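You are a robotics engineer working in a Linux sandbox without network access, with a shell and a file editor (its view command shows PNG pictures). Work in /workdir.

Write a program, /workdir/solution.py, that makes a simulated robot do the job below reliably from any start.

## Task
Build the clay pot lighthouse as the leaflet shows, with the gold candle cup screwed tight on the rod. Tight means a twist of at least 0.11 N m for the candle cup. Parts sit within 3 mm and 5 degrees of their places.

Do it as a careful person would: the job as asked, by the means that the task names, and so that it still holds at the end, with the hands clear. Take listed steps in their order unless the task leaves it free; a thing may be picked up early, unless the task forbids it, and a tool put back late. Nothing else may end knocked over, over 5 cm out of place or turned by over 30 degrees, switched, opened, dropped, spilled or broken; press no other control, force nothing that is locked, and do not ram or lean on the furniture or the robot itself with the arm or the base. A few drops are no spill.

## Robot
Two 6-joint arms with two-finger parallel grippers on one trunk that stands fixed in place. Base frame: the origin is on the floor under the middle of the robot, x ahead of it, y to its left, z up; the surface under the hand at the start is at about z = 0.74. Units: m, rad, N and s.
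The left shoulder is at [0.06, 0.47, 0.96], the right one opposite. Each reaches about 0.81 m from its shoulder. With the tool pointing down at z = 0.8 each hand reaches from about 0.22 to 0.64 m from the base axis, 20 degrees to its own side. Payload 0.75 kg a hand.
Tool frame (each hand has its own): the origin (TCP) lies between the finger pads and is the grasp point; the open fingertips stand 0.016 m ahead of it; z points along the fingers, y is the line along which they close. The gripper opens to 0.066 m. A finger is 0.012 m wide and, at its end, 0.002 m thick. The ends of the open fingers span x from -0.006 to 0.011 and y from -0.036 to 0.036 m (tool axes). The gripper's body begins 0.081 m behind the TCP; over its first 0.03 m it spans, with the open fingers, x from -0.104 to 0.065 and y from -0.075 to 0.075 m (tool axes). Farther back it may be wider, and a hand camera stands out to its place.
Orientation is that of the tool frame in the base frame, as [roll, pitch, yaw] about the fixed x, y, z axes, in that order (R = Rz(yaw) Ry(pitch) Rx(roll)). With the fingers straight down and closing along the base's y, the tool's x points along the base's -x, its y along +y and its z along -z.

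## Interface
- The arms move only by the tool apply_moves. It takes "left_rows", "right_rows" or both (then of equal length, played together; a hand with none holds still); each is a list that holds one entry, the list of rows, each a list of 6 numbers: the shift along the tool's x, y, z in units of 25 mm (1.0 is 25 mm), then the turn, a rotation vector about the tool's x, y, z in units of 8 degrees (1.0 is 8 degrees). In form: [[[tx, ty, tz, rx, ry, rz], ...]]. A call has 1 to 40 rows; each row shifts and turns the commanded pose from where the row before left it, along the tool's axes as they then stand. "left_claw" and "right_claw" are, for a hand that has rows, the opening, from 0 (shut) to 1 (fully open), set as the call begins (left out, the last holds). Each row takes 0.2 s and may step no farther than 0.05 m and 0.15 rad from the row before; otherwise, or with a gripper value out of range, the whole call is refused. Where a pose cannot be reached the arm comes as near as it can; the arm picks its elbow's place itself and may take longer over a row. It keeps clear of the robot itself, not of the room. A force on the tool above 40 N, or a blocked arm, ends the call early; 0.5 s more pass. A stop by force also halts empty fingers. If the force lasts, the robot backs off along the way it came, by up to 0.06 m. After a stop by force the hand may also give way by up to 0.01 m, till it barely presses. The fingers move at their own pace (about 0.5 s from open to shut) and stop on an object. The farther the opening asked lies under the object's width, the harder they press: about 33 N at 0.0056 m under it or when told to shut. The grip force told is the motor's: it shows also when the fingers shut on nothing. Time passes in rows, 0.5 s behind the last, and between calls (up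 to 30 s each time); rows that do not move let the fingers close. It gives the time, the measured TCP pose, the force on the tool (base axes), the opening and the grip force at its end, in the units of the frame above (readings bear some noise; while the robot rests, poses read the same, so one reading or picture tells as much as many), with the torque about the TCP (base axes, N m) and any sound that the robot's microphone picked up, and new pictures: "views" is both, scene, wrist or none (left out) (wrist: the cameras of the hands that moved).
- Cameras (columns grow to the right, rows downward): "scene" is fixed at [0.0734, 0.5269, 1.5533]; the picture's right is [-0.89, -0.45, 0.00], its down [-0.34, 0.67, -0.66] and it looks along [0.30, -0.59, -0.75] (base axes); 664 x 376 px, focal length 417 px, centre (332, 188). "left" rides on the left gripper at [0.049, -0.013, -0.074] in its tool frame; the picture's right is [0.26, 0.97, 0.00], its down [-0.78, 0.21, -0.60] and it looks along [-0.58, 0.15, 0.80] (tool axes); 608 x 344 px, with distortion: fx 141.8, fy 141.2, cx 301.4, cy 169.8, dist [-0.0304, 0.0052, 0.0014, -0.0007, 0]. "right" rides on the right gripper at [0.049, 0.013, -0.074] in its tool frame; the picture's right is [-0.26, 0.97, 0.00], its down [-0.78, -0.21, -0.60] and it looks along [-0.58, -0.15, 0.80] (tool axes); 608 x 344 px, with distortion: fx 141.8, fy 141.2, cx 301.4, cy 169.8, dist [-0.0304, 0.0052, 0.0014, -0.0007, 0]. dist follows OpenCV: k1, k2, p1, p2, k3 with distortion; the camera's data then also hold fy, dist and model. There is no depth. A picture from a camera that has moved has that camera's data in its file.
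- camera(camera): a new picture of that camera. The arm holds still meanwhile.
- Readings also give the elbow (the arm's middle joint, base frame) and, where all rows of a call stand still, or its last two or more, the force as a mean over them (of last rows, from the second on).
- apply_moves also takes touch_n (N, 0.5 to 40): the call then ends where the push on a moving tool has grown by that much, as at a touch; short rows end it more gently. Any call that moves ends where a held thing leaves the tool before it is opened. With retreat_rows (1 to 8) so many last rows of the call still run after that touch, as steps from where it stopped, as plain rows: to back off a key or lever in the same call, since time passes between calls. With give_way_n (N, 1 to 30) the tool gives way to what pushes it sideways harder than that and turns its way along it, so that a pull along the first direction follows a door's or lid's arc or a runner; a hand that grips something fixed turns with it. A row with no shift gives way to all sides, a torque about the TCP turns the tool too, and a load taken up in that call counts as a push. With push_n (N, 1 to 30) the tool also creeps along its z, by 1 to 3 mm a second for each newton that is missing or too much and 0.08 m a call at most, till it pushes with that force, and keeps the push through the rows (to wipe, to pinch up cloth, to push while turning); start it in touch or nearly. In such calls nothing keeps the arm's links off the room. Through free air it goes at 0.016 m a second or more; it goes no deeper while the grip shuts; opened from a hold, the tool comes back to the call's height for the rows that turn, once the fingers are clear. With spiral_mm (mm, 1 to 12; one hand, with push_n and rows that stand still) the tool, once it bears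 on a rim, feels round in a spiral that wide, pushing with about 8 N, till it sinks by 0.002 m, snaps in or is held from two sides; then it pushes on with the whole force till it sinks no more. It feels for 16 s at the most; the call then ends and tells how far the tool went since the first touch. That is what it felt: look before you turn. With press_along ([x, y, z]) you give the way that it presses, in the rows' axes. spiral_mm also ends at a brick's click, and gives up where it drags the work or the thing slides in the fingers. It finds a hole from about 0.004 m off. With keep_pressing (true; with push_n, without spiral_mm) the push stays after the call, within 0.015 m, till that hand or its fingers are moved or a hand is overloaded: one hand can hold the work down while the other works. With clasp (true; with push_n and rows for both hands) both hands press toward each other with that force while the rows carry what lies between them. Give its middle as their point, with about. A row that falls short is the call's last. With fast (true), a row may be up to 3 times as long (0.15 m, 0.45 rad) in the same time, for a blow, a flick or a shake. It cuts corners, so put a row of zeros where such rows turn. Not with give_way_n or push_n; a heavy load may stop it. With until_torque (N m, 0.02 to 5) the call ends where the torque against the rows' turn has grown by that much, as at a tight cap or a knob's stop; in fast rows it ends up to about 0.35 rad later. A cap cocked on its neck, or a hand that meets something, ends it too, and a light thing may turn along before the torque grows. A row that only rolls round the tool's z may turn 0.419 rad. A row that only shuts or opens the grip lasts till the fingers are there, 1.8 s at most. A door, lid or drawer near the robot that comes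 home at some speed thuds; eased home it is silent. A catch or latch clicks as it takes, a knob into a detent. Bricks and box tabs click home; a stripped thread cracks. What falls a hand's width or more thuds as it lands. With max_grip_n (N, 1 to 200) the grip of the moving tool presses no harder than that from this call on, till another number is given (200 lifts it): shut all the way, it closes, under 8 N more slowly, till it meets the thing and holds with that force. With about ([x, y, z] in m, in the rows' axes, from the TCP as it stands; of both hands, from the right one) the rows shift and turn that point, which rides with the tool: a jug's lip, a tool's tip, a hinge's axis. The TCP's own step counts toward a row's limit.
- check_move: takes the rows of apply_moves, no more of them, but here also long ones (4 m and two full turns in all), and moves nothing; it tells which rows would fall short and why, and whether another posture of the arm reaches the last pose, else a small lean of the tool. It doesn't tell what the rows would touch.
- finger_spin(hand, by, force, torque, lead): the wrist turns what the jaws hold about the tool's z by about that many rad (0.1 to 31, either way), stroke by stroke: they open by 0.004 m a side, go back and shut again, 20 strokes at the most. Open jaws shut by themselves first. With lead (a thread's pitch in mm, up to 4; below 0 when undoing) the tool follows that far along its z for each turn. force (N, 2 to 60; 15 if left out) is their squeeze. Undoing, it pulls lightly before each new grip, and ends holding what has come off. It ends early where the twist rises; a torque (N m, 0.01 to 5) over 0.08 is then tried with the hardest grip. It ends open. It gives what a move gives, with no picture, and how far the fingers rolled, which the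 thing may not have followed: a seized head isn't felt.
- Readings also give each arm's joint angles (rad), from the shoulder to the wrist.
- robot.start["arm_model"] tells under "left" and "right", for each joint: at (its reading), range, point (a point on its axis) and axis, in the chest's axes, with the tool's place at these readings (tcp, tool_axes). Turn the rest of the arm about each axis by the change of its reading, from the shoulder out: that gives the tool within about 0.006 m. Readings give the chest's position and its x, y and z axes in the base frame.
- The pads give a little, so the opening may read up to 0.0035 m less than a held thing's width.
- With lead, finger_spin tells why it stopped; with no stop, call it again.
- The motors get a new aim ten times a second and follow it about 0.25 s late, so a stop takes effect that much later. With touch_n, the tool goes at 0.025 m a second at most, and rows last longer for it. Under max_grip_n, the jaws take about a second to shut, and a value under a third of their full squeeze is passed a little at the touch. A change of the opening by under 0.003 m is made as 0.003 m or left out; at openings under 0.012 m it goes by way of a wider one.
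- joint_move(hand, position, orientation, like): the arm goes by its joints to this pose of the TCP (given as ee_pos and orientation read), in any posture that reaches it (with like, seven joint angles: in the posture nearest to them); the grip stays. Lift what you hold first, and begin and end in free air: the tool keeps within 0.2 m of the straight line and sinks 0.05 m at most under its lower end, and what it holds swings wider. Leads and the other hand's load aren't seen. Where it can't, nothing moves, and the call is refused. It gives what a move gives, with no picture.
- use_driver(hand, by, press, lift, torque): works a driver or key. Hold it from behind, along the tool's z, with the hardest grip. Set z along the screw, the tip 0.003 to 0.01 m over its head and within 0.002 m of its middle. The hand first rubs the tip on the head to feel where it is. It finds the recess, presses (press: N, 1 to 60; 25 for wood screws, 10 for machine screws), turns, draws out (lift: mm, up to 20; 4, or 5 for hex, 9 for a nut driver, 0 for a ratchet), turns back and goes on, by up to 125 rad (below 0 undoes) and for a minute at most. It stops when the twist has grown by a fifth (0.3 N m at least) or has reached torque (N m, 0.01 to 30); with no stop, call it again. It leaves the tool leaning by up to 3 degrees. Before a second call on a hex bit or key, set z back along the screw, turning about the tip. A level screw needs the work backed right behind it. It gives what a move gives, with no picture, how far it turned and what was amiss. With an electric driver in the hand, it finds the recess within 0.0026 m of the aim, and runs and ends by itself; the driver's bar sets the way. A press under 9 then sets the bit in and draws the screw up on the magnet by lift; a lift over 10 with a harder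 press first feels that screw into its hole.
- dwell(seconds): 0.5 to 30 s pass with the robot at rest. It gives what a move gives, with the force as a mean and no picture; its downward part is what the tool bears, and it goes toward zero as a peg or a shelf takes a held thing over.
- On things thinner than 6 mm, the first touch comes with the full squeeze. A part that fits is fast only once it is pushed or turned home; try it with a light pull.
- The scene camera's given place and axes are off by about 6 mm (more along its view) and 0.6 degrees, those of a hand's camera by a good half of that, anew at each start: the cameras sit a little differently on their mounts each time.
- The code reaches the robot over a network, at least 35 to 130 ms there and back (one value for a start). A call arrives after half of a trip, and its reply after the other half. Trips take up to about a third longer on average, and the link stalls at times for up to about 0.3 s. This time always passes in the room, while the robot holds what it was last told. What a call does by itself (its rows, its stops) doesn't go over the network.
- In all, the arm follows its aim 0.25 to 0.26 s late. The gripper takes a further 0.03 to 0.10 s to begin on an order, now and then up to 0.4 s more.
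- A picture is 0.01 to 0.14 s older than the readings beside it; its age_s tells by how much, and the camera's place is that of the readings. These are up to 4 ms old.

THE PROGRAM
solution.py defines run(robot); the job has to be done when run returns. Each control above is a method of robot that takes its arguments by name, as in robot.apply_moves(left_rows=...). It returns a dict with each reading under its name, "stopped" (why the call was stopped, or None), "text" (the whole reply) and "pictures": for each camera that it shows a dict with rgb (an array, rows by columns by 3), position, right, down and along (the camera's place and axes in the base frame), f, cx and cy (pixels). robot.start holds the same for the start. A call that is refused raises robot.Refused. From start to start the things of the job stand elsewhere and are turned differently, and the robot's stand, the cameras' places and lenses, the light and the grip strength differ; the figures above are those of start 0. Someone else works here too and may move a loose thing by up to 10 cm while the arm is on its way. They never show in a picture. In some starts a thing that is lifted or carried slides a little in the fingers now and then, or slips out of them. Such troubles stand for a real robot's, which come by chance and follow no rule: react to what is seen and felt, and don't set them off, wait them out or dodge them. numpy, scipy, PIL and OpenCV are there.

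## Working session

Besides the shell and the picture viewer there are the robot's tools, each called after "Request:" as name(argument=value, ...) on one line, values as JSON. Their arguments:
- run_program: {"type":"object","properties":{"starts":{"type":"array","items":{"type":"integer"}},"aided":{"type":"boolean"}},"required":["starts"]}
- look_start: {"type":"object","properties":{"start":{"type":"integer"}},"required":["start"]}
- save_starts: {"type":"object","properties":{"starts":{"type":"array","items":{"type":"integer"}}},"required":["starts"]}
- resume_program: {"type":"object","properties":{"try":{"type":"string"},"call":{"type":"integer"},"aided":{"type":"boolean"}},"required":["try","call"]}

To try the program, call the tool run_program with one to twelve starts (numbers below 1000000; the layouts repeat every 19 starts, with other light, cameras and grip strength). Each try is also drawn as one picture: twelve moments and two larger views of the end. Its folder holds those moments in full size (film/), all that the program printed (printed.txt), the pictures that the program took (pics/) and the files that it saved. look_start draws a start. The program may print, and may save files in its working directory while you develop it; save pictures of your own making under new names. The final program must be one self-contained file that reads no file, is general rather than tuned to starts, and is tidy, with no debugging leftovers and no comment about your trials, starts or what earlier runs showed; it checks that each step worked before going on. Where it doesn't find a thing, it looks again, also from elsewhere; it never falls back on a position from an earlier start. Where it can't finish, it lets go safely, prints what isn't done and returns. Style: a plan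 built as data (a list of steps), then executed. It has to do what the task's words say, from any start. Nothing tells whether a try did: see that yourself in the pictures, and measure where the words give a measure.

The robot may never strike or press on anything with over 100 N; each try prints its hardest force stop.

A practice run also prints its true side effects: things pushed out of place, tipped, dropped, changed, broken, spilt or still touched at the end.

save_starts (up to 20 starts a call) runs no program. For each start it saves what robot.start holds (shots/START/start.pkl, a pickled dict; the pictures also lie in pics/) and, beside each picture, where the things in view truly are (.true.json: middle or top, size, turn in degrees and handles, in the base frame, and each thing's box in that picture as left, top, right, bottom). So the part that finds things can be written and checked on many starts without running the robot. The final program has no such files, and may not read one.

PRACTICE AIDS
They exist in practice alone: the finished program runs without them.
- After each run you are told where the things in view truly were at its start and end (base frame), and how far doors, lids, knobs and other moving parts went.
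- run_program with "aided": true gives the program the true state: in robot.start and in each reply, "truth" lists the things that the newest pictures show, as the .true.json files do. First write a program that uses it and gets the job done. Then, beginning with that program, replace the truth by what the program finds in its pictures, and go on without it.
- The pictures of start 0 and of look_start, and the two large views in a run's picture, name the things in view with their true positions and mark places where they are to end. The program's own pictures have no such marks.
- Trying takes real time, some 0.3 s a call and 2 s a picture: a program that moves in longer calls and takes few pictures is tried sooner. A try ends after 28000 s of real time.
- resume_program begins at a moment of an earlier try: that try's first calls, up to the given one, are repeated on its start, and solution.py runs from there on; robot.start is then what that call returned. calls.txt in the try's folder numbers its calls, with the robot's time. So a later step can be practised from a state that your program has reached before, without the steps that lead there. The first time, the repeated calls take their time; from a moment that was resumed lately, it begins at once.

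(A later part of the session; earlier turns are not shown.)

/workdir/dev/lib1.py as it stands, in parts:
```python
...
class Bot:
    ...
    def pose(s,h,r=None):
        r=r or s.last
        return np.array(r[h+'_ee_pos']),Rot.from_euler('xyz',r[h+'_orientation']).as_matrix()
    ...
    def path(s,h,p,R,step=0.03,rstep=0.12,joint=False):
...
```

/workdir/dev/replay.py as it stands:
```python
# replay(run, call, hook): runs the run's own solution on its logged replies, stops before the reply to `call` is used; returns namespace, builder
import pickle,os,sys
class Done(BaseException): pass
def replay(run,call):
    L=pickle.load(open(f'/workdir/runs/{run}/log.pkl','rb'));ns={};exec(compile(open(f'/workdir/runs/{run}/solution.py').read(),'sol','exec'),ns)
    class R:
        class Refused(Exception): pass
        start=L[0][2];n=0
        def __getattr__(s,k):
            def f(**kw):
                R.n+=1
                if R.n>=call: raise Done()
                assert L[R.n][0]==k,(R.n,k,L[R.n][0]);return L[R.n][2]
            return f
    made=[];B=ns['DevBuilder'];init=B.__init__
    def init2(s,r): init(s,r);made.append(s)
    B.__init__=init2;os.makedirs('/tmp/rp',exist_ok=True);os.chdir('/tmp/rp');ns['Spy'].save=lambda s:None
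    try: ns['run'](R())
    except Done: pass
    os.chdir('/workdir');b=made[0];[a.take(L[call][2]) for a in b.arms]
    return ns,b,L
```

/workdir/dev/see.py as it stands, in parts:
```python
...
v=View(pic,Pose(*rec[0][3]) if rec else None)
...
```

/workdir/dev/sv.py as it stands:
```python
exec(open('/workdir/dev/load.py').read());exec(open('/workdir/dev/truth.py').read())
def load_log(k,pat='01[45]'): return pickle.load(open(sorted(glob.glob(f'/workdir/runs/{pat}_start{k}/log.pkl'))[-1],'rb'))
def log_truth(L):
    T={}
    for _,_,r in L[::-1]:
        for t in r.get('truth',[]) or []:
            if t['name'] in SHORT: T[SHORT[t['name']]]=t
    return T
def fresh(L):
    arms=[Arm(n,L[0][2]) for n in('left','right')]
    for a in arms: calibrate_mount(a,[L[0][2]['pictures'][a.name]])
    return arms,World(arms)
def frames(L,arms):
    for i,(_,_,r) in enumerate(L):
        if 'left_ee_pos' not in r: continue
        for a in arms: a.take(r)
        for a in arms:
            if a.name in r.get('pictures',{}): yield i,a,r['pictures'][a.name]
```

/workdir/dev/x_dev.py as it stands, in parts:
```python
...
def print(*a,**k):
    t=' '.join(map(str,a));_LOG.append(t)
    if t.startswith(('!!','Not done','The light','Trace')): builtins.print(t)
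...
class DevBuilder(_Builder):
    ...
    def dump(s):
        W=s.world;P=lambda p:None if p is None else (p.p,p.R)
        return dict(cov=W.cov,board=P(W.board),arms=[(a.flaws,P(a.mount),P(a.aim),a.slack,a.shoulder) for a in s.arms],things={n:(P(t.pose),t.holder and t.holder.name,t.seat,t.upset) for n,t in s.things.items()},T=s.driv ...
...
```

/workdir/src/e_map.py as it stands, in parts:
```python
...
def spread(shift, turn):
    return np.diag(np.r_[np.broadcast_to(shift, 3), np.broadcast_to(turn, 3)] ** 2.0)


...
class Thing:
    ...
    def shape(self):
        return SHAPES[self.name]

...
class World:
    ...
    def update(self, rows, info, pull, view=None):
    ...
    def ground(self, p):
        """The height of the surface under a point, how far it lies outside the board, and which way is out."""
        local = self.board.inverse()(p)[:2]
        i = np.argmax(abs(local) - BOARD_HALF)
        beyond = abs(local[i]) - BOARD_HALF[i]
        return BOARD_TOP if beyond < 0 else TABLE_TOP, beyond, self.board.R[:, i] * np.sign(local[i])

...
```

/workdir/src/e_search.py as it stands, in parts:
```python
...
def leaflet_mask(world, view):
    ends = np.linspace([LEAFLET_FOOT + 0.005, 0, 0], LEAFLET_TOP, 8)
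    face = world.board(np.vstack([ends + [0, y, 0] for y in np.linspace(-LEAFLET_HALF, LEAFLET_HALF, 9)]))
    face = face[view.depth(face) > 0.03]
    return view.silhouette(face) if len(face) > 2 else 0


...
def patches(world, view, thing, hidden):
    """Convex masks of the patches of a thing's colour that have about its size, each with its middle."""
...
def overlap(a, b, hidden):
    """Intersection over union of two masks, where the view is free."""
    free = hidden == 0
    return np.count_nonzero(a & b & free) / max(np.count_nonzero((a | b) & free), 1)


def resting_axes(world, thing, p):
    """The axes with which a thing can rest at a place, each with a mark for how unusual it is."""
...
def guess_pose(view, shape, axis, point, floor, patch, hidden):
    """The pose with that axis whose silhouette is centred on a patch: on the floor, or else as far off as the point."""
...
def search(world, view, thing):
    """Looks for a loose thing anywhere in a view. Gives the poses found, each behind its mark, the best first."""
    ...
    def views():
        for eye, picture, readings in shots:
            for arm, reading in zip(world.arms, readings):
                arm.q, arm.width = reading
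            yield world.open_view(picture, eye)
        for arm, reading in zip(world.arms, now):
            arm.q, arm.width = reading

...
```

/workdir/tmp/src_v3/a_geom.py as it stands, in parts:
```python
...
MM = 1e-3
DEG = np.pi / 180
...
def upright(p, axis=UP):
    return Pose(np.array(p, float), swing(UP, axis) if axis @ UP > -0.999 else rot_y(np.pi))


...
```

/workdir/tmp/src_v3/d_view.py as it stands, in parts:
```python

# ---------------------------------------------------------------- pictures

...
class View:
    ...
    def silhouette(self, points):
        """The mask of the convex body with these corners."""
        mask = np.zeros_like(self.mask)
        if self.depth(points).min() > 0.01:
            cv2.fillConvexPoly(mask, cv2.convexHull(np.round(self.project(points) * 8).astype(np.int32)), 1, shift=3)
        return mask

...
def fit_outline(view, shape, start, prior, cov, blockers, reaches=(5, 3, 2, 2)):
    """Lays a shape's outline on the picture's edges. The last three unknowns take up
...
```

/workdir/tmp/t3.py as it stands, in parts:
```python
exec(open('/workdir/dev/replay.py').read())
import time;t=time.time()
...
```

```bash
cd /workdir; cat src/e_search.py; cat > tmp/t14.py <<'E'
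import sys;sys.path.insert(0,'dev')
import pickle,numpy as np
V=pickle.load(open('runs/024_start14/views.pkl','rb'))
L=pickle.load(open('runs/024_start14/log.pkl','rb'))
for n,name,_,cam,things,m in V:
    if 605<n<660 and 'roof' in things:
        tr=[t for t in L[n][2].get('truth',[]) if 'roof' in str(t.get('name'))]
        print(n,name,np.round(things['roof'][0],4),np.round(things['roof'][1][:,2],3),tr and {k:tr[0][k] for k in tr[0] if k in('centre','tilt','foot_top_z')})
E
python3 tmp/t14.py; python3 dev/see.py 024_start14 641 r roof 3
```

```text
# ---------------------------------------------------------------- finding things

WORK_AREA = np.array([[0.19, -0.62], [0.74, 0.62]])
KERNEL = np.ones((3, 3), np.uint8)
FAIR_MARK = 1.15


def on_level(origin, rays, height):
    return origin + rays * ((height - origin[2]) / np.minimum(rays[..., 2:], -1e-3))


def in_work_area(points):
    return np.all((points[..., :2] > WORK_AREA[0]) & (points[..., :2] < WORK_AREA[1]), -1)


def floor_votes(view):
    """Points at the board's height, each with a vote: for where it is green, against where it is light."""
    rows, cols = np.mgrid[2:view.mask.shape[0]:4, 2:view.mask.shape[1]:4].reshape(2, -1)
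    green = view.painted("green")[0][rows, cols]
    rays = view.rays(np.c_[cols, rows])
    keep = (view.mask[rows, cols] == 0) & (green | (view.level[rows, cols] > 150)) & (rays[:, 2] < -0.45)
    return np.c_[on_level(view.pose.p, rays[keep], BOARD_TOP), np.where(green[keep], 1.0, -1.0)]


def fit_board(votes, cell=4 * MM):
    """Lays the stretch of board before the leaflet where it holds most green and least else."""
    size = np.round(np.array([BOARD_HALF[0] + LEAFLET_FOOT, 2 * BOARD_HALF[1]]) / cell).astype(int)
    edges = [np.arange(0, 0.9, cell), np.arange(-0.8, 0.8, cell)]
    best, board = 0, None
    for yaw in np.arange(-15, 15.1, 1) * DEG:
        turned = votes[:, :3] @ rot_z(yaw)
        total = cv2.integral(np.histogram2d(turned[:, 0], turned[:, 1], edges, weights=votes[:, 3])[0])
        total = total[size[0]:] - total[:-size[0]]
        total = total[:, size[1]:] - total[:, :-size[1]]
        if total.max() > best:
            best, (i, j) = total.max(), np.unravel_index(total.argmax(), total.shape)
            board = Pose(rot_z(yaw) @ [edges[0][i] + BOARD_HALF[0], edges[1][j] + BOARD_HALF[1], BOARD_TOP], rot_z(yaw))
    if board is None:
        raise Halt("the green board is not in sight")
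    return board


def leaflet_mask(world, view):
    ends = np.linspace([LEAFLET_FOOT + 0.005, 0, 0], LEAFLET_TOP, 8)
    face = world.board(np.vstack([ends + [0, y, 0] for y in np.linspace(-LEAFLET_HALF, LEAFLET_HALF, 9)]))
    face = face[view.depth(face) > 0.03]
    return view.silhouette(face) if len(face) > 2 else 0


def berths(world, view, thing, ray):
    """Where on a ray a thing's middle can be: over the board or the table or, if it was upset, on the tower."""
    points, low = [], on_level(view.pose.p, ray, BOARD_TOP + 0.015)
    behind_leaflet = world.board.inverse()(low)[0] > LEAFLET_FOOT + 0.03 and world.ground(low)[1] < -0.05
    if ray[2] < -0.4 and in_work_area(low) and not behind_leaflet:
        points.append(low)
    if thing.upset and thing is not world.base and world.base.pose is not None:
        level = ray * [1, 1, 0]
        high = view.pose.p + ray * ((world.base.where().p - view.pose.p) @ level) / (level @ level)
        if distances(high, world.base.where().p) < 0.03 and BOARD_TOP + 0.035 < high[2] < world.top() + 0.04:
            points.append(high)
    return points


def patches(world, view, thing, hidden):
    """Convex masks of the patches of a thing's colour that have about its size, each with its middle."""
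    found = []
    for mask in view.painted(thing.shape.paint):
        mask = cv2.morphologyEx((mask & (hidden == 0)).astype(np.uint8), cv2.MORPH_OPEN, KERNEL)
        for contour in cv2.findContours(mask, cv2.RETR_EXTERNAL, cv2.CHAIN_APPROX_SIMPLE)[0]:
            hull = cv2.convexHull(contour)
            if cv2.contourArea(hull) < 40 or cv2.contourArea(contour) < 0.3 * cv2.contourArea(hull):
                continue
            patch = cv2.fillConvexPoly(np.zeros_like(mask), hull, 1)
            ray = view.rays(centroid(patch))[0]
            if angle(ray, view.pose.axis) > 62 * DEG or any(overlap(patch, other, hidden) > 0.9 for other, _ in found):
                continue
            for point in berths(world, view, thing, ray):
                usual = view.silhouette(upright(point - 0.015 * UP)(thing.shape.body)).sum()
                if 0.3 * usual < patch.sum() < 2.4 * usual:
                    found.append((patch, point))
    return found


def centroid(mask):
    moments = cv2.moments(mask, True)
    return np.array([moments["m10"], moments["m01"]]) / max(moments["m00"], 1)


def overlap(a, b, hidden):
    """Intersection over union of two masks, where the view is free."""
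    free = hidden == 0
    return np.count_nonzero(a & b & free) / max(np.count_nonzero((a | b) & free), 1)


def resting_axes(world, thing, p):
    """The axes with which a thing can rest at a place, each with a mark for how unusual it is."""
    def tilted(tilts, ways, odd):
        return [(np.cos(tilt) * UP + np.sin(tilt) * way, odd) for tilt in tilts for way in ways]

    axes, ways = [(UP, 0)], [heading(a) for a in np.arange(12) * np.pi / 6]
    if world.on_edge(thing.shape, p):
        axes += tilted(np.array([13, 24, 38, 52]) * DEG, [world.ground(p)[2]], 0.02)
    if thing.upset:
        axes += [(-UP, 0.1)] * (thing.name not in ("tube", "base"))
        axes += tilted(thing.shape.side_tilts, ways, 0.06) + tilted([17 * DEG, 36 * DEG], ways[::2], 0.08)
    return axes


def guess_pose(view, shape, axis, point, floor, patch, hidden):
    """The pose with that axis whose silhouette is centred on a patch: on the floor, or else as far off as the point."""
    pose, middle = upright([0, 0, 0], axis), centroid(patch)
    body = pose(shape.body)

    def behind(pixel):
        ray = view.rays(pixel)[0]
        if floor is None:
            return view.pose.p + ray * length(point - view.pose.p)
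        return on_level(view.pose.p, ray, floor - body[:, 2].min() + body[:, 2].mean())

    pose = pose.shifted(behind(middle) - body.mean(0))
    shown = view.silhouette(pose(shape.body)) & (hidden == 0)
    return pose.shifted(behind(middle) - behind(centroid(shown))) if shown.any() else pose


def search(world, view, thing):
    """Looks for a loose thing anywhere in a view. Gives the poses found, each behind its mark, the best first."""
    shape = thing.shape
    own = world.tower() if thing is world.base else [thing]
    others = [other for other in world.known() if other not in own and not other.missed]
    hidden = view.mask | leaflet_mask(world, view)
    for other in others:
        if other.shape.paint == shape.paint:
            hidden = hidden | cv2.dilate(view.silhouette(world.seen_pose(view, other)(other.shape.body)), KERNEL)
    guesses = []
    for patch, point in patches(world, view, thing, hidden):
        floor = world.ground(point)[0] if point[2] < BOARD_TOP + 0.02 else None
        doubt = 0
        if shape.paint == "dark":
            knob = np.count_nonzero(view.painted("yellow")[1] & patch) > 0.015 * patch.sum()
            doubt = 0.25 * (knob != (thing.name == "roof"))
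        for axis, odd in resting_axes(world, thing, point):
            pose = guess_pose(view, shape, axis, point, floor, patch, hidden)
            fit = overlap(view.silhouette(pose(shape.body)), patch, hidden)
            guesses.append((fit - odd / 2 - doubt, odd, doubt, pose, patch))
    found = []
    for _, odd, doubt, pose, patch in sorted(guesses, key=lambda guess: -guess[0])[:10]:
        blockers = [(other.shape, world.seen_pose(view, other)) for other in others
                    if length(other.middle() - pose.p) < 0.25]
        cov = spread([8 * MM, 8 * MM, 4 * MM], (9 if thing.upset else 6 if odd else 2) * DEG)
        sighting = fit_outline(view, shape, pose, pose, cov, blockers)
        if sighting and sighting.support > 0.6 and not any(clash(thing, sighting.pose, other) for other in others):
            outline = view.silhouette(sighting.pose(shape.body))
            shown = np.count_nonzero(outline & (hidden == 0)) / max(outline.sum(), 1)
            mark = overlap(outline, patch, hidden) + sighting.detail - odd - doubt - 2 * max(0, 0.8 - shown)
            found.append((mark, sighting.pose))
    return sorted((entry for entry in found if entry[0] > FAIR_MARK), key=lambda entry: -entry[0])


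def clash(thing, pose, other):
    """Whether a thing at that pose would take the place of another."""
    body = pose(thing.shape.body)
    if other.holder or other.built or other.name == "base" and thing.upset and body[:, 2].min() > BOARD_TOP + 0.011:
        return False
    apart = body.mean(0) - other.where()(other.shape.body).mean(0)
    return length(apart[:2]) < 0.6 * (thing.shape.radius + other.shape.radius)


def track(world, view, thing):
    """Follows a thing in a view, also where it has shifted or was moved. Tells whether it was seen."""
    share = world.in_view(view, thing)
    if share < 0.15:
        return False
    if world.accept(view, thing, world.sight(view, thing)):
        return True
    if share < (0.3 if thing.holder else 0.6):
        return False
    shift, turn = (4 * MM, 6 * DEG) if thing.holder else (np.array([6, 6, 0.5]) * MM, 0.2 * DEG)
    sighting = world.sight(view, thing, spread(shift, turn))
    if sighting and sighting.support > 0.75:
        world.loosen(world.tower() if thing in world.tower() and not thing.holder else [thing], shift, turn)
        if world.accept(view, thing, sighting):
            return True
    thing.missed += 1
    if thing.holder or thing.built or thing is world.base and len(world.tower()) > 1:
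        return False
    return refind(world, view, thing, FAIR_MARK + 0.2)


def refind(world, view, thing, least=FAIR_MARK):
    """Enters a loose thing anew where a view shows it best. Tells whether it does."""
    found = search(world, view, thing)
    if not found or found[0][0] < least:
        return False
    world.lay(thing, found[0][1], 0.01)
    return world.accept(view, thing, world.sight(view, thing))


def map_out(world, shots):
    """Enters the board and the missing things from shots, each an arm, its picture and the readings of both arms."""
    now = [(arm.q, arm.width) for arm in world.arms]

    def views():
        for eye, picture, readings in shots:
            for arm, reading in zip(world.arms, readings):
                arm.q, arm.width = reading
            yield world.open_view(picture, eye)
        for arm, reading in zip(world.arms, now):
            arm.q, arm.width = reading

    if world.board is None:
        world.board = fit_board(np.vstack([floor_votes(view) for view in views()]))
    wanted = [thing for thing in world.things.values() if thing.pose is None and not thing.built]
    found = [(mark, thing, pose) for view in views() for thing in wanted for mark, pose in search(world, view, thing)]
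    backed = [(mark + 0.1 * sum(min(m - FAIR_MARK, 0.4) for m, t, p in found if t is thing and length(p.p - pose.p) < 0.035),
               thing, pose) for mark, thing, pose in found]
    for _, thing, pose in sorted(backed, key=lambda entry: -entry[0]):
        if thing.pose is None and not any(clash(thing, pose, other) for other in world.known()):
            world.lay(thing, pose, 0.015)
    for view in views():
        for thing in sorted(world.known(), key=lambda thing: angle(thing.middle() - view.pose.p, view.pose.axis)):
            if world.in_view(view, thing) > 0.4:
                world.accept(view, thing, world.sight(view, thing))
    if len(wanted) == len(world.things):
        world.board = fit_board(np.vstack([floor_votes(view) for view in views()]))
606 right [ 0.3555 -0.3233  0.7398] [-0.001  0.     1.   ] {'centre': [0.356, -0.32, 0.761], 'tilt': 0, 'foot_top_z': [0.74, 0.782]}
607 left [ 0.3556 -0.3232  0.7398] [-0.001  0.     1.   ] {'centre': [0.356, -0.32, 0.761], 'tilt': 0, 'foot_top_z': [0.74, 0.782]}
612 right [ 0.3555 -0.3232  0.7398] [-0.001  0.     1.   ] {'centre': [0.356, -0.32, 0.761], 'tilt': 0, 'foot_top_z': [0.74, 0.782]}
616 right [ 0.3555 -0.3232  0.7398] [-0.001  0.     1.   ] {'centre': [0.356, -0.32, 0.761], 'tilt': 0, 'foot_top_z': [0.74, 0.782]}
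623 right [ 0.3555 -0.3233  0.7398] [-0.001  0.     1.   ] {'centre': [0.356, -0.32, 0.761], 'tilt': 0, 'foot_top_z': [0.74, 0.782]}
628 right [ 0.3546 -0.3227  0.811 ] [0.006 0.043 0.999] {'centre': [0.355, -0.319, 0.832], 'tilt': 0, 'foot_top_z': [0.811, 0.853]}
638 right [ 0.3498 -0.3088  0.741 ] [0.    0.011 1.   ] {'centre': [0.35, -0.306, 0.761], 'tilt': 0, 'foot_top_z': [0.74, 0.782]}
641 right [ 0.3491 -0.3078  0.7386] [-0.01   0.045  0.999] {'centre': [0.35, -0.306, 0.761], 'tilt': 0, 'foot_top_z': [0.74, 0.782]}
644 right [ 0.3491 -0.308   0.7406] [ 0.007 -0.003  1.   ] {'centre': [0.35, -0.306, 0.761], 'tilt': 0, 'foot_top_z': [0.74, 0.782]}
647 right [ 0.3486 -0.3069  0.7386] [-0.005  0.045  0.999] {'centre': [0.35, -0.306, 0.761], 'tilt': 0, 'foot_top_z': [0.74, 0.782]}
650 right [ 0.3487 -0.3071  0.741 ] [ 0.007 -0.006  1.   ] {'centre': [0.35, -0.306, 0.761], 'tilt': 0, 'foot_top_z': [0.74, 0.782]}
653 right [ 0.3482 -0.3068  0.7387] [-0.006  0.044  0.999] {'centre': [0.35, -0.306, 0.761], 'tilt': 0, 'foot_top_z': [0.74, 0.782]}
656 right [ 0.3483 -0.3071  0.7412] [ 0.005 -0.007  1.   ] {'centre': [0.35, -0.306, 0.761], 'tilt': 0, 'foot_top_z': [0.74, 0.782]}
659 right [ 0.348  -0.3062  0.7392] [-0.006  0.046  0.999] {'centre': [0.35, -0.306, 0.761], 'tilt': 0, 'foot_top_z': [0.74, 0.782]}
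```

```bash
cd /workdir; cat > tmp/t14.py <<'E'
import sys;sys.path.insert(0,'dev')
import pickle,numpy as np
exec(open('dev/replay.py').read())
ns,b,L=replay('024_start14',639)
globals().update(ns);del print
W=b.world;t=W.things['roof'];v=b.views['right']
pickle.dump((v.pose.p,),open('tmp/x.pkl','wb'))
print(t.pose.p,t.pose.axis,W.ground(t.pose.p))
F=search(W,v,t)
for m,p in F: print(round(m,3),p.p,p.axis)
import cv2
im=np.ascontiguousarray(L[638][2]['pictures']['right']['rgb'][:,:,::-1]) if 'rgb' in L[638][2]['pictures']['right'] else None
print(L[638][2]['pictures']['right'].keys())
E
OMP_NUM_THREADS=1 timeout 550 python3 tmp/t14.py; python3 dev/see.py 024_start14 638 r roof 4; cat src/d_view.py
```

```text
!! put the roof on the tube: stopped in row 6 (right hand): the held thing left the tool; the commanded pose is now the measured one @629
[ 0.35  -0.306  0.743] [-0.101  0.213  0.972] (0.74, np.float64(0.0384961981838286), array([ 0., -1., -0.]))
1.44 [ 0.35  -0.306  0.743] [-0.076  0.186  0.98 ]
1.39 [ 0.35  -0.307  0.742] [-0.096  0.208  0.973]
1.369 [ 0.35  -0.306  0.743] [-0.14   0.201  0.97 ]
1.238 [ 0.35  -0.303  0.747] [0.219 0.294 0.93 ]
1.234 [ 0.352 -0.302  0.752] [-0.2    0.643  0.739]
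1.183 [ 0.353 -0.302  0.754] [-0.227  0.66   0.716]
1.181 [ 0.349 -0.287  0.769] [ 0.209 -0.698 -0.686]
1.172 [ 0.352 -0.303  0.751] [-0.254  0.604  0.755]
1.166 [ 0.351 -0.305  0.745] [-0.175  0.367  0.914]
dict_keys(['position', 'right', 'down', 'along', 'f', 'cx', 'cy', 'fy', 'dist', 'model', 'age_s', 'rgb'])


# ---------------------------------------------------------------- pictures

USUAL_SWELL = np.array([-0.28, 0, 0])


def camera_pose(picture):
    u, _, v = np.linalg.svd(np.array([picture["right"], picture["down"], picture["along"]], float).T)
    return Pose(np.array(picture["position"], float), u @ v)


class View:
    """A picture with its lens, its camera's pose and a mask of what the hands cover."""

    def __init__(self, picture, pose=None):
        self.pose = camera_pose(picture) if pose is None else pose
        self.raw = np.asarray(picture["rgb"], np.float32)
        self.image = cv2.GaussianBlur(255 * (self.raw / 255) ** 1.7, (0, 0), 0.6)
        self.focal = np.array([picture["f"], picture.get("fy", picture["f"])], float)
        self.centre = np.array([picture["cx"], picture["cy"]], float)
        self.dist = np.array(picture.get("dist", np.zeros(5)), float)
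        self.mask = np.zeros(self.raw.shape[:2], np.uint8)
        colour = cv2.GaussianBlur(self.raw, (0, 0), 0.7) + 10
        self.level = colour[..., 1] - 10
        self.redness, self.blueness = np.log(colour[..., 0] / colour[..., 1]), np.log(colour[..., 2] / colour[..., 1])

    def painted(self, paint):
        """Masks of the pixels of one colour, from a lenient reading of it to a strict one."""
        red, blue, level = self.redness, self.blueness, self.level
        grey = (red > -0.17) & (red < 0.25) & (blue < 0.14)
        return {"red": lambda: [(red > t) & (blue > -0.45) for t in (0.3, 0.55)],
                "blue": lambda: [blue > t for t in (0.06, 0.18)],
                "yellow": lambda: [(blue < -t) & (red < 0.5) for t in (0.24, 0.34, 0.48, 0.75)],
                "white": lambda: [grey & (level > 130) & (blue > -t) for t in (0.24, 0.17, 0.12, 0.08, 0.04)],
                "dark": lambda: [grey & (blue > -0.25) & (level < t) for t in (190, 150, 115)],
                "green": lambda: [(red < -0.17) & (blue < 0.02)]}[paint]()

    def silhouette(self, points):
        """The mask of the convex body with these corners."""
        mask = np.zeros_like(self.mask)
        if self.depth(points).min() > 0.01:
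            cv2.fillConvexPoly(mask, cv2.convexHull(np.round(self.project(points) * 8).astype(np.int32)), 1, shift=3)
        return mask

    def depth(self, points):
        return (points - self.pose.p) @ self.pose.axis

    def project(self, points):
        local = (points - self.pose.p) @ self.pose.R
        xy = local[..., :2] / np.maximum(local[..., 2:], 1e-4)
        xy /= np.maximum(np.linalg.norm(xy, axis=-1, keepdims=True) / 4, 1)
        x, y = xy[..., 0], xy[..., 1]
        k1, k2, p1, p2, k3 = self.dist
        rr = x * x + y * y
        gain = 1 + rr * (k1 + rr * (k2 + rr * k3))
        return np.stack([x * gain + 2 * p1 * x * y + p2 * (rr + 2 * x * x),
                         y * gain + 2 * p2 * x * y + p1 * (rr + 2 * y * y)], -1) * self.focal + self.centre

    def rays(self, pixels):
        lens = np.array([[self.focal[0], 0, self.centre[0]], [0, self.focal[1], self.centre[1]], [0, 0, 1]])
        xy = cv2.undistortPoints(np.asarray(pixels, float).reshape(-1, 1, 2), lens, self.dist)[:, 0]
        return unit(np.c_[xy, np.ones(len(xy))]) @ self.pose.R.T

    def pixel_size(self, point):
        """Metres that a pixel spans at a point."""
        return max(self.depth(point), 0.5 * length(point - self.pose.p)) / self.focal[0]

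    def cover(self, corners, margin=2):
        """Masks the convex body with these corners."""
        pairs = np.array(list(itertools.combinations(corners, 2)))
        points = (pairs[:, :1] + np.linspace(0, 1, 9)[:, None] * (pairs[:, 1:] - pairs[:, :1])).reshape(-1, 3)
        points = points[self.depth(points) > 4 * MM]
        if len(points) > 2:
            hull = cv2.convexHull(np.round(self.project(points)).astype(np.int32))
            cv2.fillConvexPoly(self.mask, hull, 1)
            cv2.polylines(self.mask, [hull], True, 1, 2 * margin + 1)

    def clear(self, pixels):
        rows, cols = self.mask.shape
        x, y = pixels[..., 0], pixels[..., 1]
        inside = (x > 2) & (x < cols - 3) & (y > 2) & (y < rows - 3)
        return inside & (self.mask[np.clip(y + 0.5, 0, rows - 1).astype(int),
                                   np.clip(x + 0.5, 0, cols - 1).astype(int)] == 0)

    def sample(self, pixels, image=None):
        grid = pixels.reshape(len(pixels), -1, 2).astype(np.float32)
        values = cv2.remap(self.image if image is None else image, grid, None, cv2.INTER_LINEAR,
                           borderMode=cv2.BORDER_REPLICATE)
        return values.reshape(*pixels.shape[:-1], -1)

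    def edge_frames(self, points, tangents):
        """Pixels and normals of edge points, and how far a shift of each moves it along its normal."""
        steps = np.concatenate([tangents[None], np.tile(np.eye(3)[:, None], (1, len(points), 1))]) * 1e-5
        pixels = self.project(points)
        moved = (self.project(points + steps) - pixels) / 1e-5
        normals = unit(moved[0])[:, ::-1] * [-1, 1]
        return pixels, normals, (moved[1:] * normals).sum(2).T

    def edges_near(self, pixels, normals, reach):
        """Offsets and contrasts of the edges that cross each normal within reach pixels."""
        s = np.arange(-reach - 1, reach + 1.01, 0.5)
        along = normals[:, ::-1] * [1, -1]
        grid = (pixels[:, None, None] + s[:, None, None] * normals[:, None, None]
                + np.array([-1.3, 0, 1.3])[:, None] * along[:, None, None])
        colour = self.sample(grid).mean(2)
        change = colour[:, 2:] - colour[:, :-2]
        g = np.linalg.norm(change - 0.5 * change.mean(2, keepdims=True), axis=2)
        before, mid, after = g[:, :-2], g[:, 1:-1], g[:, 2:]
        offsets = s[2:-2] + 0.25 * (before - after) / np.minimum(before - 2 * mid + after, -1e-6)
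        peak = (mid >= before) & (mid > after)
        return np.where(peak, offsets, 0), np.where(peak, mid, 0)


def align(rows, offsets, contrast, weight, info, pull, widths):
    """Fits linear rows to the edges found, under a Gaussian prior, narrowing the tolerance.
    Gives the step, and each row's matched offset and share."""
    x = np.zeros(rows.shape[1])
    strength = contrast ** 2 / (contrast ** 2 + 6.0 ** 2) * np.sqrt(contrast / (contrast.max(1, keepdims=True) + 1e-6))
    for width in widths:
        odds = strength * np.exp(-0.5 * ((offsets - (rows @ x)[:, None]) / width) ** 2)
        total = odds.sum(1) + 1e-9
        target = (odds * offsets).sum(1) / total
        share = total / (total + 0.12)
        w = weight * share / max(width, 0.5) ** 2
        x = np.linalg.solve(rows.T @ (rows * w[:, None]) + info, rows.T @ (w * target) + pull)
    return x, target, share


@dataclass
class Sighting:
    """What one picture tells about the pose of one thing; support is the share of its rim that
    met an edge, detail how closely all its lines did."""
    pose: Pose
    info: np.ndarray
    pull: np.ndarray
    support: float
    detail: float


def visible_outline(view, shape, pose, blockers, spacing=2.0):
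    middle = pose([0, 0, shape.height / 2])
    points, tangents, side = shape.outline(pose, view.pose.p, spacing * view.pixel_size(middle))
    keep = view.clear(view.project(points)) & (view.depth(points) > 0.02)
    for other, other_pose in blockers:
        if keep.any():
            keep[keep] = ~other.hides(other_pose, points[keep], view.pose.p)
    return points[keep], tangents[keep], side[keep]


def fit_outline(view, shape, start, prior, cov, blockers, reaches=(5, 3, 2, 2)):
    """Lays a shape's outline on the picture's edges. The last three unknowns take up
    the blur's swelling and a common shift of the edges."""
    pose, extra = start, USUAL_SWELL
    info = np.zeros((9, 9))
    info[:6, :6], info[6:, 6:] = np.linalg.inv(cov), np.diag([0.15 ** -2, 0.1 ** -2, 0.1 ** -2])
    for reach in reaches:
        points, tangents, side = visible_outline(view, shape, pose, blockers)
        if np.count_nonzero(side) < 10:
            return None
        pixels, normals, gain = view.edge_frames(points, tangents)
        offsets, contrast = view.edges_near(pixels, normals, reach)
        rows = np.c_[gain, np.cross(points - pose.p, gain), side, normals]
        offsets = offsets - (rows[:, 6:] @ extra)[:, None]
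        weight = np.where(side == 0, 0.4, 1.0)
        widths = np.geomspace(reach / 2, max(reach / 5, 0.5), 4)
        x, target, share = align(rows, offsets, contrast, weight, info,
                                 info @ np.r_[pose.to(prior), USUAL_SWELL - extra], widths)
        pose, extra = pose.nudged(x), extra + x[6:]
    error = target - rows @ x
    w = weight * share / 0.5 ** 2
    H, g = rows.T @ (rows * w[:, None]), rows.T @ (w * error)
    H[6:, 6:] += info[6:, 6:]
    g[6:] += info[6:, 6:] @ (USUAL_SWELL - extra)
    drop = H[:6, 6:] @ np.linalg.inv(H[6:, 6:])
    met = (share > 0.6) & (abs(error) < 0.8)
    return Sighting(pose, H[:6, :6] - drop @ H[6:, :6], g[:6] - drop @ g[6:], met[side != 0].mean(),
                    np.mean(share * np.exp(-2 * error ** 2)))


def best_shift(view, shape, pose, cov, blockers):
    """Slides the outline over the picture, as far as the pose is in doubt, to where it meets most edges."""
    points, tangents, side = visible_outline(view, shape, pose, blockers, 3.0)
    if np.count_nonzero(side) < 8:
        return pose
    middle = points.mean(0)
    axes = np.array(across(unit(middle - view.pose.p)))
    lateral = axes @ carry_over(middle - pose.p)[:3]
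    spread = lateral @ cov @ lateral.T
    size = view.pixel_size(middle)
    span = min(3 * np.sqrt(np.linalg.eigvalsh(spread)[1]), 24 * size)
    if span < 2.5 * size:
        return pose
    ticks = np.linspace(-span, span, 2 * int(span / size / 1.5) + 3)
    grid = np.stack(np.meshgrid(ticks, ticks), -1).reshape(-1, 2)
    _, normals, _ = view.edge_frames(points, tangents)
    pixels = view.project(points + (grid @ axes)[:, None])
    along = normals[:, ::-1] * [1, -1]
    cross, parallel = (np.linalg.norm(view.sample(pixels + 1.5 * d) - view.sample(pixels - 1.5 * d), axis=2)
                       for d in (normals, along))
    score = np.where(view.clear(pixels), (cross - parallel) / (cross + parallel + 20), 0.15)
    score = np.average(score, axis=1, weights=np.where(side == 0, 0.4, 1.0))
    doubt = ((grid @ np.linalg.inv(spread)) * grid).sum(1)
    return pose.shifted(grid[np.argmax(score - 0.008 * doubt)] @ axes)


def calibrate_mount(arm, pictures):
    """Finds the camera's true place on the hand from the edges of the open fingers."""
    share = [(i, (k + 0.5) / n) for i, n in enumerate((24, 4, 16)) for k in range(n)]
    one = np.array([FINGER_EDGES[i, 0] + t * (FINGER_EDGES[i, 1] - FINGER_EDGES[i, 0]) for i, t in share])
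    ways = unit(np.array([FINGER_EDGES[i, 1] - FINGER_EDGES[i, 0] for i, _ in share]))
    mirror = np.array([1, -1, 1])
    one = one + [0, arm.width / 2, 0]
    points, tangents = np.vstack([one, one * mirror]), np.vstack([ways, ways * mirror])
    core = np.array([3 * MM, arm.width / 2 + 4 * MM, -10 * MM])
    cores = np.repeat([core, core * mirror], len(one), 0)
    weight = np.tile([3.0 if i == 1 else 1.0 for i, _ in share], 2)
    given = arm.mount
    views = [View(picture, given) for picture in pictures]
    for view in views:
        view.image = cv2.GaussianBlur(view.raw, (0, 0), 0.6)
    pixels, normals, _ = views[0].edge_frames(points, tangents)
    normals = normals * np.sign(((pixels - views[0].project(cores)) * normals).sum(1))[:, None]
    shifts = np.stack(np.meshgrid(*[np.arange(-12, 12.1, 1.2) * MM] * 3), -1).reshape(-1, 3)
    pixels = views[0].project(points - shifts[:, None])
    score = 0
    for view in views:
        light = np.log(cv2.GaussianBlur(view.image.max(2), (0, 0), 1.0) + 20)
        step = view.sample(pixels + 1.5 * normals, light) - view.sample(pixels - 1.5 * normals, light)
        score = score + np.minimum(step[..., 0], 0.6) @ weight
    mount = given.shifted(shifts[np.argmax(score)])
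    info = np.diag(np.repeat([0.004, 0.004], 3) ** -2.0)
    for reach in (4, 3, 2, 2):
        found = []
        for view in views:
            view.pose = mount
            pixels, normals, gain = view.edge_frames(points, tangents)
            found.append((-np.c_[gain, np.cross(points - mount.p, gain)], *view.edges_near(pixels, normals, reach)))
        rows, offsets, contrast = (np.vstack(column) for column in zip(*found))
        x, _, _ = align(rows, offsets, contrast, 2.0, info, info @ mount.to(given), np.geomspace(reach / 2, 0.5, 4))
        mount = mount.nudged(x)
    arm.mount = mount
```

View /workdir/tmp/see.png

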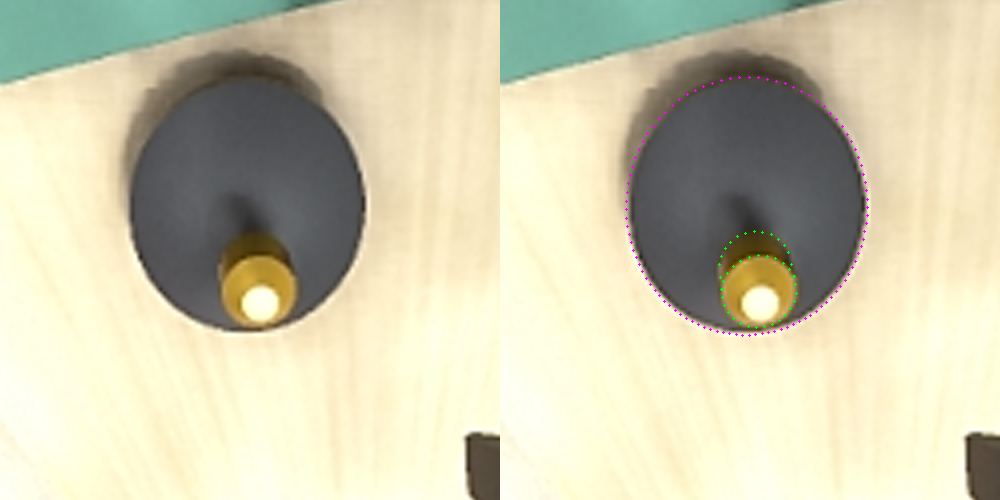

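```bash
cd /workdir; cat > tmp/t14.py <<'E'
import sys;sys.path.insert(0,'dev')
import pickle,numpy as np
exec(open('dev/replay.py').read())
ns,b,L=replay('024_start14',639)
globals().update(ns);del print
W=b.world;t=W.things['roof'];v=b.views['right'];shape=t.shape
hidden=v.mask|leaflet_mask(W,v)
for patch,point in patches(W,v,t,hidden):
    print('patch',patch.sum(),point)
    G=[]
    for axis,odd in resting_axes(W,t,point):
        pose=guess_pose(v,shape,axis,point,W.ground(point)[0],patch,hidden)
        G.append((overlap(v.silhouette(pose(shape.body)),patch,hidden)-odd/2,odd,pose))
    for i,(f,odd,pose) in enumerate(G):
        rank=sum(g[0]>f for g in G)
        if rank<6 or i==0:
            for sd in (9,2):
                s=fit_outline(v,shape,pose,pose,spread([8*MM,8*MM,4*MM],sd*DEG),[])
                print(rank,sd,'%.2f'%f,pose.p,pose.axis,'->',s.pose.p,s.pose.axis,'%.2f %.2f %.2f'%(s.support,s.detail,overlap(v.silhouette(s.pose(shape.body)),patch,hidden)))
pose=upright([0.3498,-0.3088,0.741])
for patch,point in patches(W,v,t,hidden):
  s=fit_outline(v,shape,pose,pose,spread([8*MM,8*MM,4*MM],9*DEG),[]);print(s.pose.p,s.pose.axis,'%.2f %.2f %.2f'%(s.support,s.detail,overlap(v.silhouette(s.pose(shape.body)),patch,hidden)))
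E
OMP_NUM_THREADS=1 timeout 550 python3 tmp/t14.py; cat src/b_parts.py
```

```text
!! put the roof on the tube: stopped in row 6 (right hand): the held thing left the tool; the commanded pose is now the measured one @629
patch 3989 [ 0.351 -0.291  0.764]
9 9 0.84 [ 0.351 -0.302  0.74 ] [0. 0. 1.] -> [ 0.35  -0.307  0.742] [-0.09   0.21   0.973] 0.88 0.51 0.86
9 2 0.84 [ 0.351 -0.302  0.74 ] [0. 0. 1.] -> [ 0.35  -0.304  0.746] [-0.025  0.094  0.995] 0.76 0.45 0.86
3 9 0.87 [ 0.344 -0.286  0.77 ] [ 0.397 -0.688 -0.607] -> [ 0.349 -0.287  0.769] [ 0.209 -0.698 -0.686] 0.67 0.33 0.91
3 2 0.87 [ 0.344 -0.286  0.77 ] [ 0.397 -0.688 -0.607] -> [ 0.348 -0.287  0.77 ] [ 0.273 -0.697 -0.663] 0.61 0.32 0.90
4 9 0.87 [ 0.351 -0.301  0.754] [0.    0.693 0.721] -> [ 0.352 -0.302  0.752] [-0.2    0.643  0.739] 0.63 0.37 0.92
4 2 0.87 [ 0.351 -0.301  0.754] [0.    0.693 0.721] -> [ 0.352 -0.302  0.753] [-0.147  0.665  0.732] 0.62 0.36 0.91
0 9 0.90 [ 0.353 -0.301  0.754] [-0.346  0.6    0.721] -> [ 0.353 -0.302  0.754] [-0.227  0.66   0.716] 0.63 0.33 0.91
0 2 0.90 [ 0.353 -0.301  0.754] [-0.346  0.6    0.721] -> [ 0.352 -0.303  0.751] [-0.271  0.6    0.753] 0.67 0.33 0.92
2 9 0.87 [ 0.35  -0.301  0.746] [0.146 0.253 0.956] -> [ 0.35  -0.303  0.747] [0.219 0.294 0.93 ] 0.67 0.39 0.93
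2 2 0.87 [ 0.35  -0.301  0.746] [0.146 0.253 0.956] -> [ 0.35  -0.303  0.747] [0.192 0.296 0.935] 0.69 0.39 0.93
5 9 0.86 [ 0.352 -0.301  0.746] [-0.146  0.253  0.956] -> [ 0.351 -0.305  0.745] [-0.175  0.367  0.914] 0.64 0.33 0.91
5 2 0.86 [ 0.352 -0.301  0.746] [-0.146  0.253  0.956] -> [ 0.351 -0.305  0.745] [-0.165  0.351  0.922] 0.64 0.33 0.91
1 9 0.88 [ 0.353 -0.301  0.752] [-0.294  0.509  0.809] -> [ 0.352 -0.303  0.751] [-0.254  0.604  0.755] 0.66 0.33 0.92
1 2 0.88 [ 0.353 -0.301  0.752] [-0.294  0.509  0.809] -> [ 0.352 -0.303  0.749] [-0.25   0.564  0.787] 0.69 0.35 0.93
patch 1906 [ 0.255 -0.25   0.764]
2 9 0.37 [ 0.248 -0.248  0.74 ] [0. 0. 1.] -> [ 0.254 -0.245  0.749] [ 0.033 -0.04   0.999] 0.46 0.29 0.35
2 2 0.37 [ 0.248 -0.248  0.74 ] [0. 0. 1.] -> [ 0.254 -0.245  0.749] [ 0.033 -0.029  0.999] 0.53 0.32 0.34
5 9 0.35 [ 0.256 -0.247  0.744] [-0.225  0.     0.974] -> [ 0.259 -0.245  0.749] [-0.177 -0.022  0.984] 0.38 0.26 0.35
5 2 0.35 [ 0.256 -0.247  0.744] [-0.225  0.     0.974] -> [ 0.26  -0.245  0.749] [-0.182 -0.019  0.983] 0.38 0.26 0.35
4 9 0.35 [ 0.276 -0.247  0.758] [-0.788  0.     0.616] -> [ 0.276 -0.248  0.758] [-0.801  0.013  0.599] 0.37 0.30 0.36
4 2 0.35 [ 0.276 -0.247  0.758] [-0.788  0.     0.616] -> [ 0.275 -0.247  0.757] [-0.799 -0.009  0.602] 0.40 0.31 0.36
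1 9 0.37 [ 0.241 -0.25   0.77 ] [ 0.795  0.    -0.607] -> [ 0.24  -0.251  0.766] [ 0.796  0.001 -0.606] 0.61 0.44 0.43
1 2 0.37 [ 0.241 -0.25   0.77 ] [ 0.795  0.    -0.607] -> [ 0.24  -0.251  0.766] [ 0.797 -0.    -0.604] 0.58 0.44 0.43
3 9 0.36 [ 0.253 -0.236  0.77 ] [ 0.397 -0.688 -0.607] -> [ 0.25  -0.238  0.769] [ 0.406 -0.644 -0.649] 0.38 0.23 0.38
3 2 0.36 [ 0.253 -0.236  0.77 ] [ 0.397 -0.688 -0.607] -> [ 0.25  -0.237  0.77 ] [ 0.409 -0.653 -0.637] 0.39 0.23 0.38
0 9 0.37 [ 0.243 -0.241  0.77 ] [ 0.688 -0.397 -0.607] -> [ 0.243 -0.241  0.771] [ 0.708 -0.376 -0.597] 0.38 0.27 0.40
0 2 0.37 [ 0.243 -0.241  0.77 ] [ 0.688 -0.397 -0.607] -> [ 0.243 -0.241  0.771] [ 0.7   -0.381 -0.604] 0.37 0.28 0.40
patch 3393 [ 0.35  -0.294  0.764]
0 9 0.93 [ 0.35  -0.305  0.74 ] [0. 0. 1.] -> [ 0.35  -0.306  0.743] [-0.076  0.186  0.98 ] 0.84 0.49 0.95
0 2 0.93 [ 0.35  -0.305  0.74 ] [0. 0. 1.] -> [ 0.35  -0.304  0.746] [-0.03   0.1    0.994] 0.77 0.44 0.93
4 9 0.86 [ 0.35  -0.3    0.744] [ 0.    -0.225  0.974] -> [ 0.35  -0.305  0.744] [-0.065  0.149  0.987] 0.82 0.48 0.95
4 2 0.86 [ 0.35  -0.3    0.744] [ 0.    -0.225  0.974] -> [ 0.35  -0.302  0.749] [-0.026  0.033  0.999] 0.66 0.37 0.92
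2 9 0.87 [ 0.346 -0.302  0.754] [0.6   0.346 0.721] -> [ 0.349 -0.304  0.747] [0.326 0.446 0.834] 0.66 0.27 0.89
2 2 0.87 [ 0.346 -0.302  0.754] [0.6   0.346 0.721] -> [ 0.346 -0.302  0.75 ] [0.537 0.398 0.744] 0.42 0.20 0.88
5 9 0.86 [ 0.347 -0.302  0.746] [0.292 0.    0.956] -> [ 0.35  -0.307  0.742] [-0.067  0.211  0.975] 0.84 0.51 0.95
5 2 0.86 [ 0.347 -0.302  0.746] [0.292 0.    0.956] -> [ 0.35  -0.307  0.742] [0.19  0.117 0.975] 0.72 0.33 0.90
3 9 0.86 [ 0.351 -0.304  0.746] [-0.146  0.253  0.956] -> [ 0.35  -0.307  0.742] [-0.096  0.208  0.973] 0.89 0.52 0.95
3 2 0.86 [ 0.351 -0.304  0.746] [-0.146  0.253  0.956] -> [ 0.35  -0.306  0.743] [-0.132  0.209  0.969] 0.89 0.52 0.95
1 9 0.89 [ 0.352 -0.302  0.746] [-0.292  0.     0.956] -> [ 0.35  -0.306  0.743] [-0.14   0.201  0.97 ] 0.90 0.49 0.95
1 2 0.89 [ 0.352 -0.302  0.746] [-0.292  0.     0.956] -> [ 0.35  -0.306  0.744] [-0.197  0.165  0.967] 0.86 0.44 0.95
[ 0.35  -0.309  0.74 ] [-0.002  0.004  1.   ] 0.96 0.78 0.75
[ 0.35  -0.309  0.74 ] [-0.002  0.004  1.   ] 0.96 0.78 0.00
[ 0.35  -0.309  0.74 ] [-0.002  0.004  1.   ] 0.96 0.78 0.85


# ---------------------------------------------------------------- the parts

def circles(rings, count):
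    return np.array([r * heading(a) + z * UP for r, z in rings for a in np.arange(count) * 2 * np.pi / count])


class Shape:
    """A solid of revolution, given by its profile (radius, height) in mm. Its plain corners
    show no edge; its posts (radius, from, to) are cylinders that enclose it."""

    def __init__(self, paint, profile, plain=(), posts=None):
        self.paint = paint
        self.profile = np.array(profile, float) * MM
        self.radius, self.height = self.profile.max(0)
        self.posts = np.array(posts) * MM if posts else [(self.radius, 0, self.height)]
        self.hull = circles([(radius, z) for radius, *ends in self.posts for z in ends], 12)
        self.rings = [i for i, (r, _) in enumerate(profile)
                      if r > 0 and i not in plain and profile.index(profile[i]) == i]
        # The corners of the convex body without a thin rod, and the tilts at which it can lie on a side.
        solid = np.array([point for point in profile if point[0] > 3.2], np.float32)
        corners = cv2.convexHull(solid)[:, 0] * MM
        self.body = circles(corners, 20)
        self.side_tilts = [np.arctan2(dz, dr) for dr, dz in np.roll(corners, -1, 0) - corners if dz > 6 * MM]

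    def hides(self, pose, points, eye, skin=0.4 * MM):
        """Which of the lines from the points to the eye run through the surface."""
        far = np.linalg.norm(eye - points, axis=1)[:, None]
        way, start = (eye - points) / far, points - pose.p
        z, dz = (start @ pose.axis)[:, None], (way @ pose.axis)[:, None]
        ss = (start * start).sum(1)[:, None] - z * z
        sw = (start * way).sum(1)[:, None] - z * dz
        ww = 1 - dz * dz
        (r0, z0), (r1, z1) = self.profile[:-1].T, self.profile[1:].T
        flat = abs(z1 - z0) < 1e-5
        t = (z0[flat] - z) / np.where(abs(dz) < 1e-9, 1e-9, dz)
        rr = ss + 2 * t * sw + t * t * ww
        hit = ((t > skin) & (t < far) & ((rr - r0[flat] ** 2) * (rr - r1[flat] ** 2) < 0)).any(1)
        r0, z0, r1, z1 = r0[~flat], z0[~flat], r1[~flat], z1[~flat]
        slope = (r1 - r0) / (z1 - z0)
        r = r0 + slope * (z - z0)
        a, b, c = ww - (slope * dz) ** 2, sw - r * slope * dz, ss - r * r
        a = np.where(abs(a) < 1e-9, 1e-9, a)
        disc = b * b - a * c
        for sign in (-1, 1):
            t = (sign * np.sqrt(np.maximum(disc, 0)) - b) / a
            h = z + t * dz
            hit |= ((disc > 1e-9 * abs(a)) & (t > skin) & (t < far) & ((h - z0) * (h - z1) < 0)).any(1)
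        return hit

    def outline(self, pose, eye, step):
        """Points and tangents of the rings and side lines that show from the eye,
        and for each the side on which it borders the background (0: on neither)."""
        axis, e = pose.axis, eye - pose.p
        ez = e @ axis
        off = max(length(e - ez * axis), 1e-6)
        u = unit(e - ez * axis) if off > 1e-5 else across(axis)[0]
        v = np.cross(axis, u)
        points, tangents = [], []
        for r, z in self.profile[self.rings]:
            n = int(np.clip(2 * np.pi * r / step, 8, 140))
            a = (np.arange(n)[:, None] + 0.5) * 2 * np.pi / n
            points.append(pose.p + z * axis + r * (np.cos(a) * u + np.sin(a) * v))
            tangents.append(np.cos(a) * v - np.sin(a) * u)
        for (r0, z0), (r1, z1) in zip(self.profile[:-1], self.profile[1:]):
            if z1 - z0 < 1.5 * MM:
                continue
            slope = (r1 - r0) / (z1 - z0)
            c = (r0 + slope * (ez - z0)) / off
            if abs(c) < 0.98:
                n = int(np.clip((z1 - z0) * off / length(e) / step, 1, 50))
                t = (np.arange(n)[:, None] + 0.5) / n
                for sign in (1, -1):
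                    out = c * u + sign * np.sqrt(1 - c * c) * v
                    points.append(pose.p + (z0 + t * (z1 - z0)) * axis + (r0 + t * (r1 - r0)) * out)
                    tangents.append(np.tile(unit(axis + slope * out), (n, 1)))
        points, tangents = np.vstack(points), np.vstack(tangents)
        shown = ~self.hides(pose, points, eye)
        points, tangents = points[shown], tangents[shown]
        ray = unit(points - eye)
        side = unit(np.cross(ray, tangents)) * 0.2 * step
        behind = points + 0.2 * ray
        covered = self.hides(pose, np.vstack([behind + side, behind - side]), eye).reshape(2, -1)
        return points, tangents, covered[1].astype(int) - covered[0].astype(int)


def pot(paint, foot, collar, shoulder, top, height):
    return Shape(paint, [(0, 0), (foot, 0), (collar, 11.3), (shoulder, 11.3), (top, height), (4, height),
                         (4, height - 3), (0, height - 3)], plain=(3, 6))


SHAPES = {
    "base": Shape("white", [(0, 0), (59.3, 0), (57.4, 19), (2.95, 19), (2.95, 161.7), (0, 161.7)], plain=(3,),
                  posts=[(60, 0, 20), (6, 20, 162)]),
    "red": pot("red", 32.4, 32.8, 31.4, 22.7, 56.1),
    "white": pot("white", 28.8, 29.4, 26.7, 19.3, 48),
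    "blue": pot("blue", 25.5, 25.9, 23.3, 16, 40.2),
    "saucer": Shape("dark", [(3.5, 0), (29.9, 0), (29.9, 11.7), (28, 11.7), (28, 3), (3.5, 3), (3.5, 0)],
                    plain=(0, 3, 4)),
    "cup": Shape("yellow", [(0, 0), (12, 0), (12, 13), (21.45, 13), (21.45, 23.3), (20.1, 23.3), (20.1, 16.5), (0, 16.5)],
                 plain=(2, 5, 6)),
    "candle": Shape("white", [(0, 0), (19, 0), (19, 16.8), (2.1, 16.8), (4.1, 20.9), (3.9, 26.8), (0, 33.3)],
                    plain=(3, 4, 5), posts=[(19, 0, 17), (4, 17, 33)]),
    "tube": Shape("yellow", [(23.4, 0), (25.45, 0), (25.45, 61.2), (23.4, 61.2), (23.4, 0)], plain=(0, 3)),
    "roof": Shape("dark", [(0, 0), (20, 0), (20, 9.8), (30.2, 9.8), (4.2, 26.2), (8.5, 28.2), (8.5, 38.2), (4.5, 42),
                           (0, 42)], plain=(2, 4, 7), posts=[(30, 0, 14), (20, 14, 21), (9, 21, 42)]),
}
```

```bash
cd /workdir; cat dev/t_survey.py dev/ed.py dev/mk.sh; ls shots | head -50; ls dev
```

```text
exec(open('/workdir/dev/sv.py').read())
import sys
for k in map(int,sys.argv[1:]):
    L=load_log(k);T=log_truth(L);arms,W=fresh(L);shots=[]
    for i,a,p in frames(L,arms):
        if i>0: shots.append((a,p,[(b.q,b.width) for b in arms]))
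    t0=time.time();map_out(W,shots)
    o=f'{k} {time.time()-t0:.0f}s board {(W.board.p[:2]-T["board"]["centre"][:2])*1e3}'
    for n,t in W.things.items():
        if t.pose is None: o+=f' {n}:NONE';continue
        e=(t.middle()-T[n]['centre'])*1e3
        o+=f' {n[:3]}:{length(e):.0f}'+(f'({angle(t.pose.axis,UP)/DEG:.0f}/{T[n]["tilt"]})' if T[n]['tilt'] or angle(t.pose.axis,UP)>3*DEG else '')
    print(o,flush=True)
def edit(path,*pairs):
    s=open(path).read()
    for a,b in pairs:
        if isinstance(a,tuple):
            i=s.index(a[0]);j=s.index(a[1],i) if a[1] else len(s);s=s[:i]+b+s[j:]
        else:
            assert s.count(a)==1,(path,a,s.count(a));s=s.replace(a,b)
    open(path,'w').write(s)
#!/bin/bash
# usage: mk.sh extra files -> solution.py
cd /workdir; cat src/*.py "$@" > solution.py; python3 -m py_compile solution.py && wc -l solution.py
0
1
10
11
12
13
14
15
16
17
18
19
2
20
21
22
23
24
25
26
27
28
29
3
30
31
32
33
34
35
36
37
4
5
6
7
8
9
bundle.py
cal0.py
cal1.py
cmds.py
crop.py
crops.py
ed.py
events.py
fing0.py
fing1.py
fric.py
kin1.py
kinfit.py
lagstat.py
leaf.py
lib0.py
lib1.py
load.py
mk.sh
mkset.py
mock.py
moved.py
prof0.py
prof1.py
quant.py
replay.py
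replay0.py
see.py
seed.py
sh.sh
sh2.sh
shadow.py
state.py
sv.py
t_fit.py
t_plan.py
t_survey.py
t_tilt.py
truth.py
vis0.py
x1.py
x1a.py
x1b.py
x1c.py
x1d.py
x1e.py
x1f.py
x2.py
x_common.py
x_dev.py
x_exp.py
```

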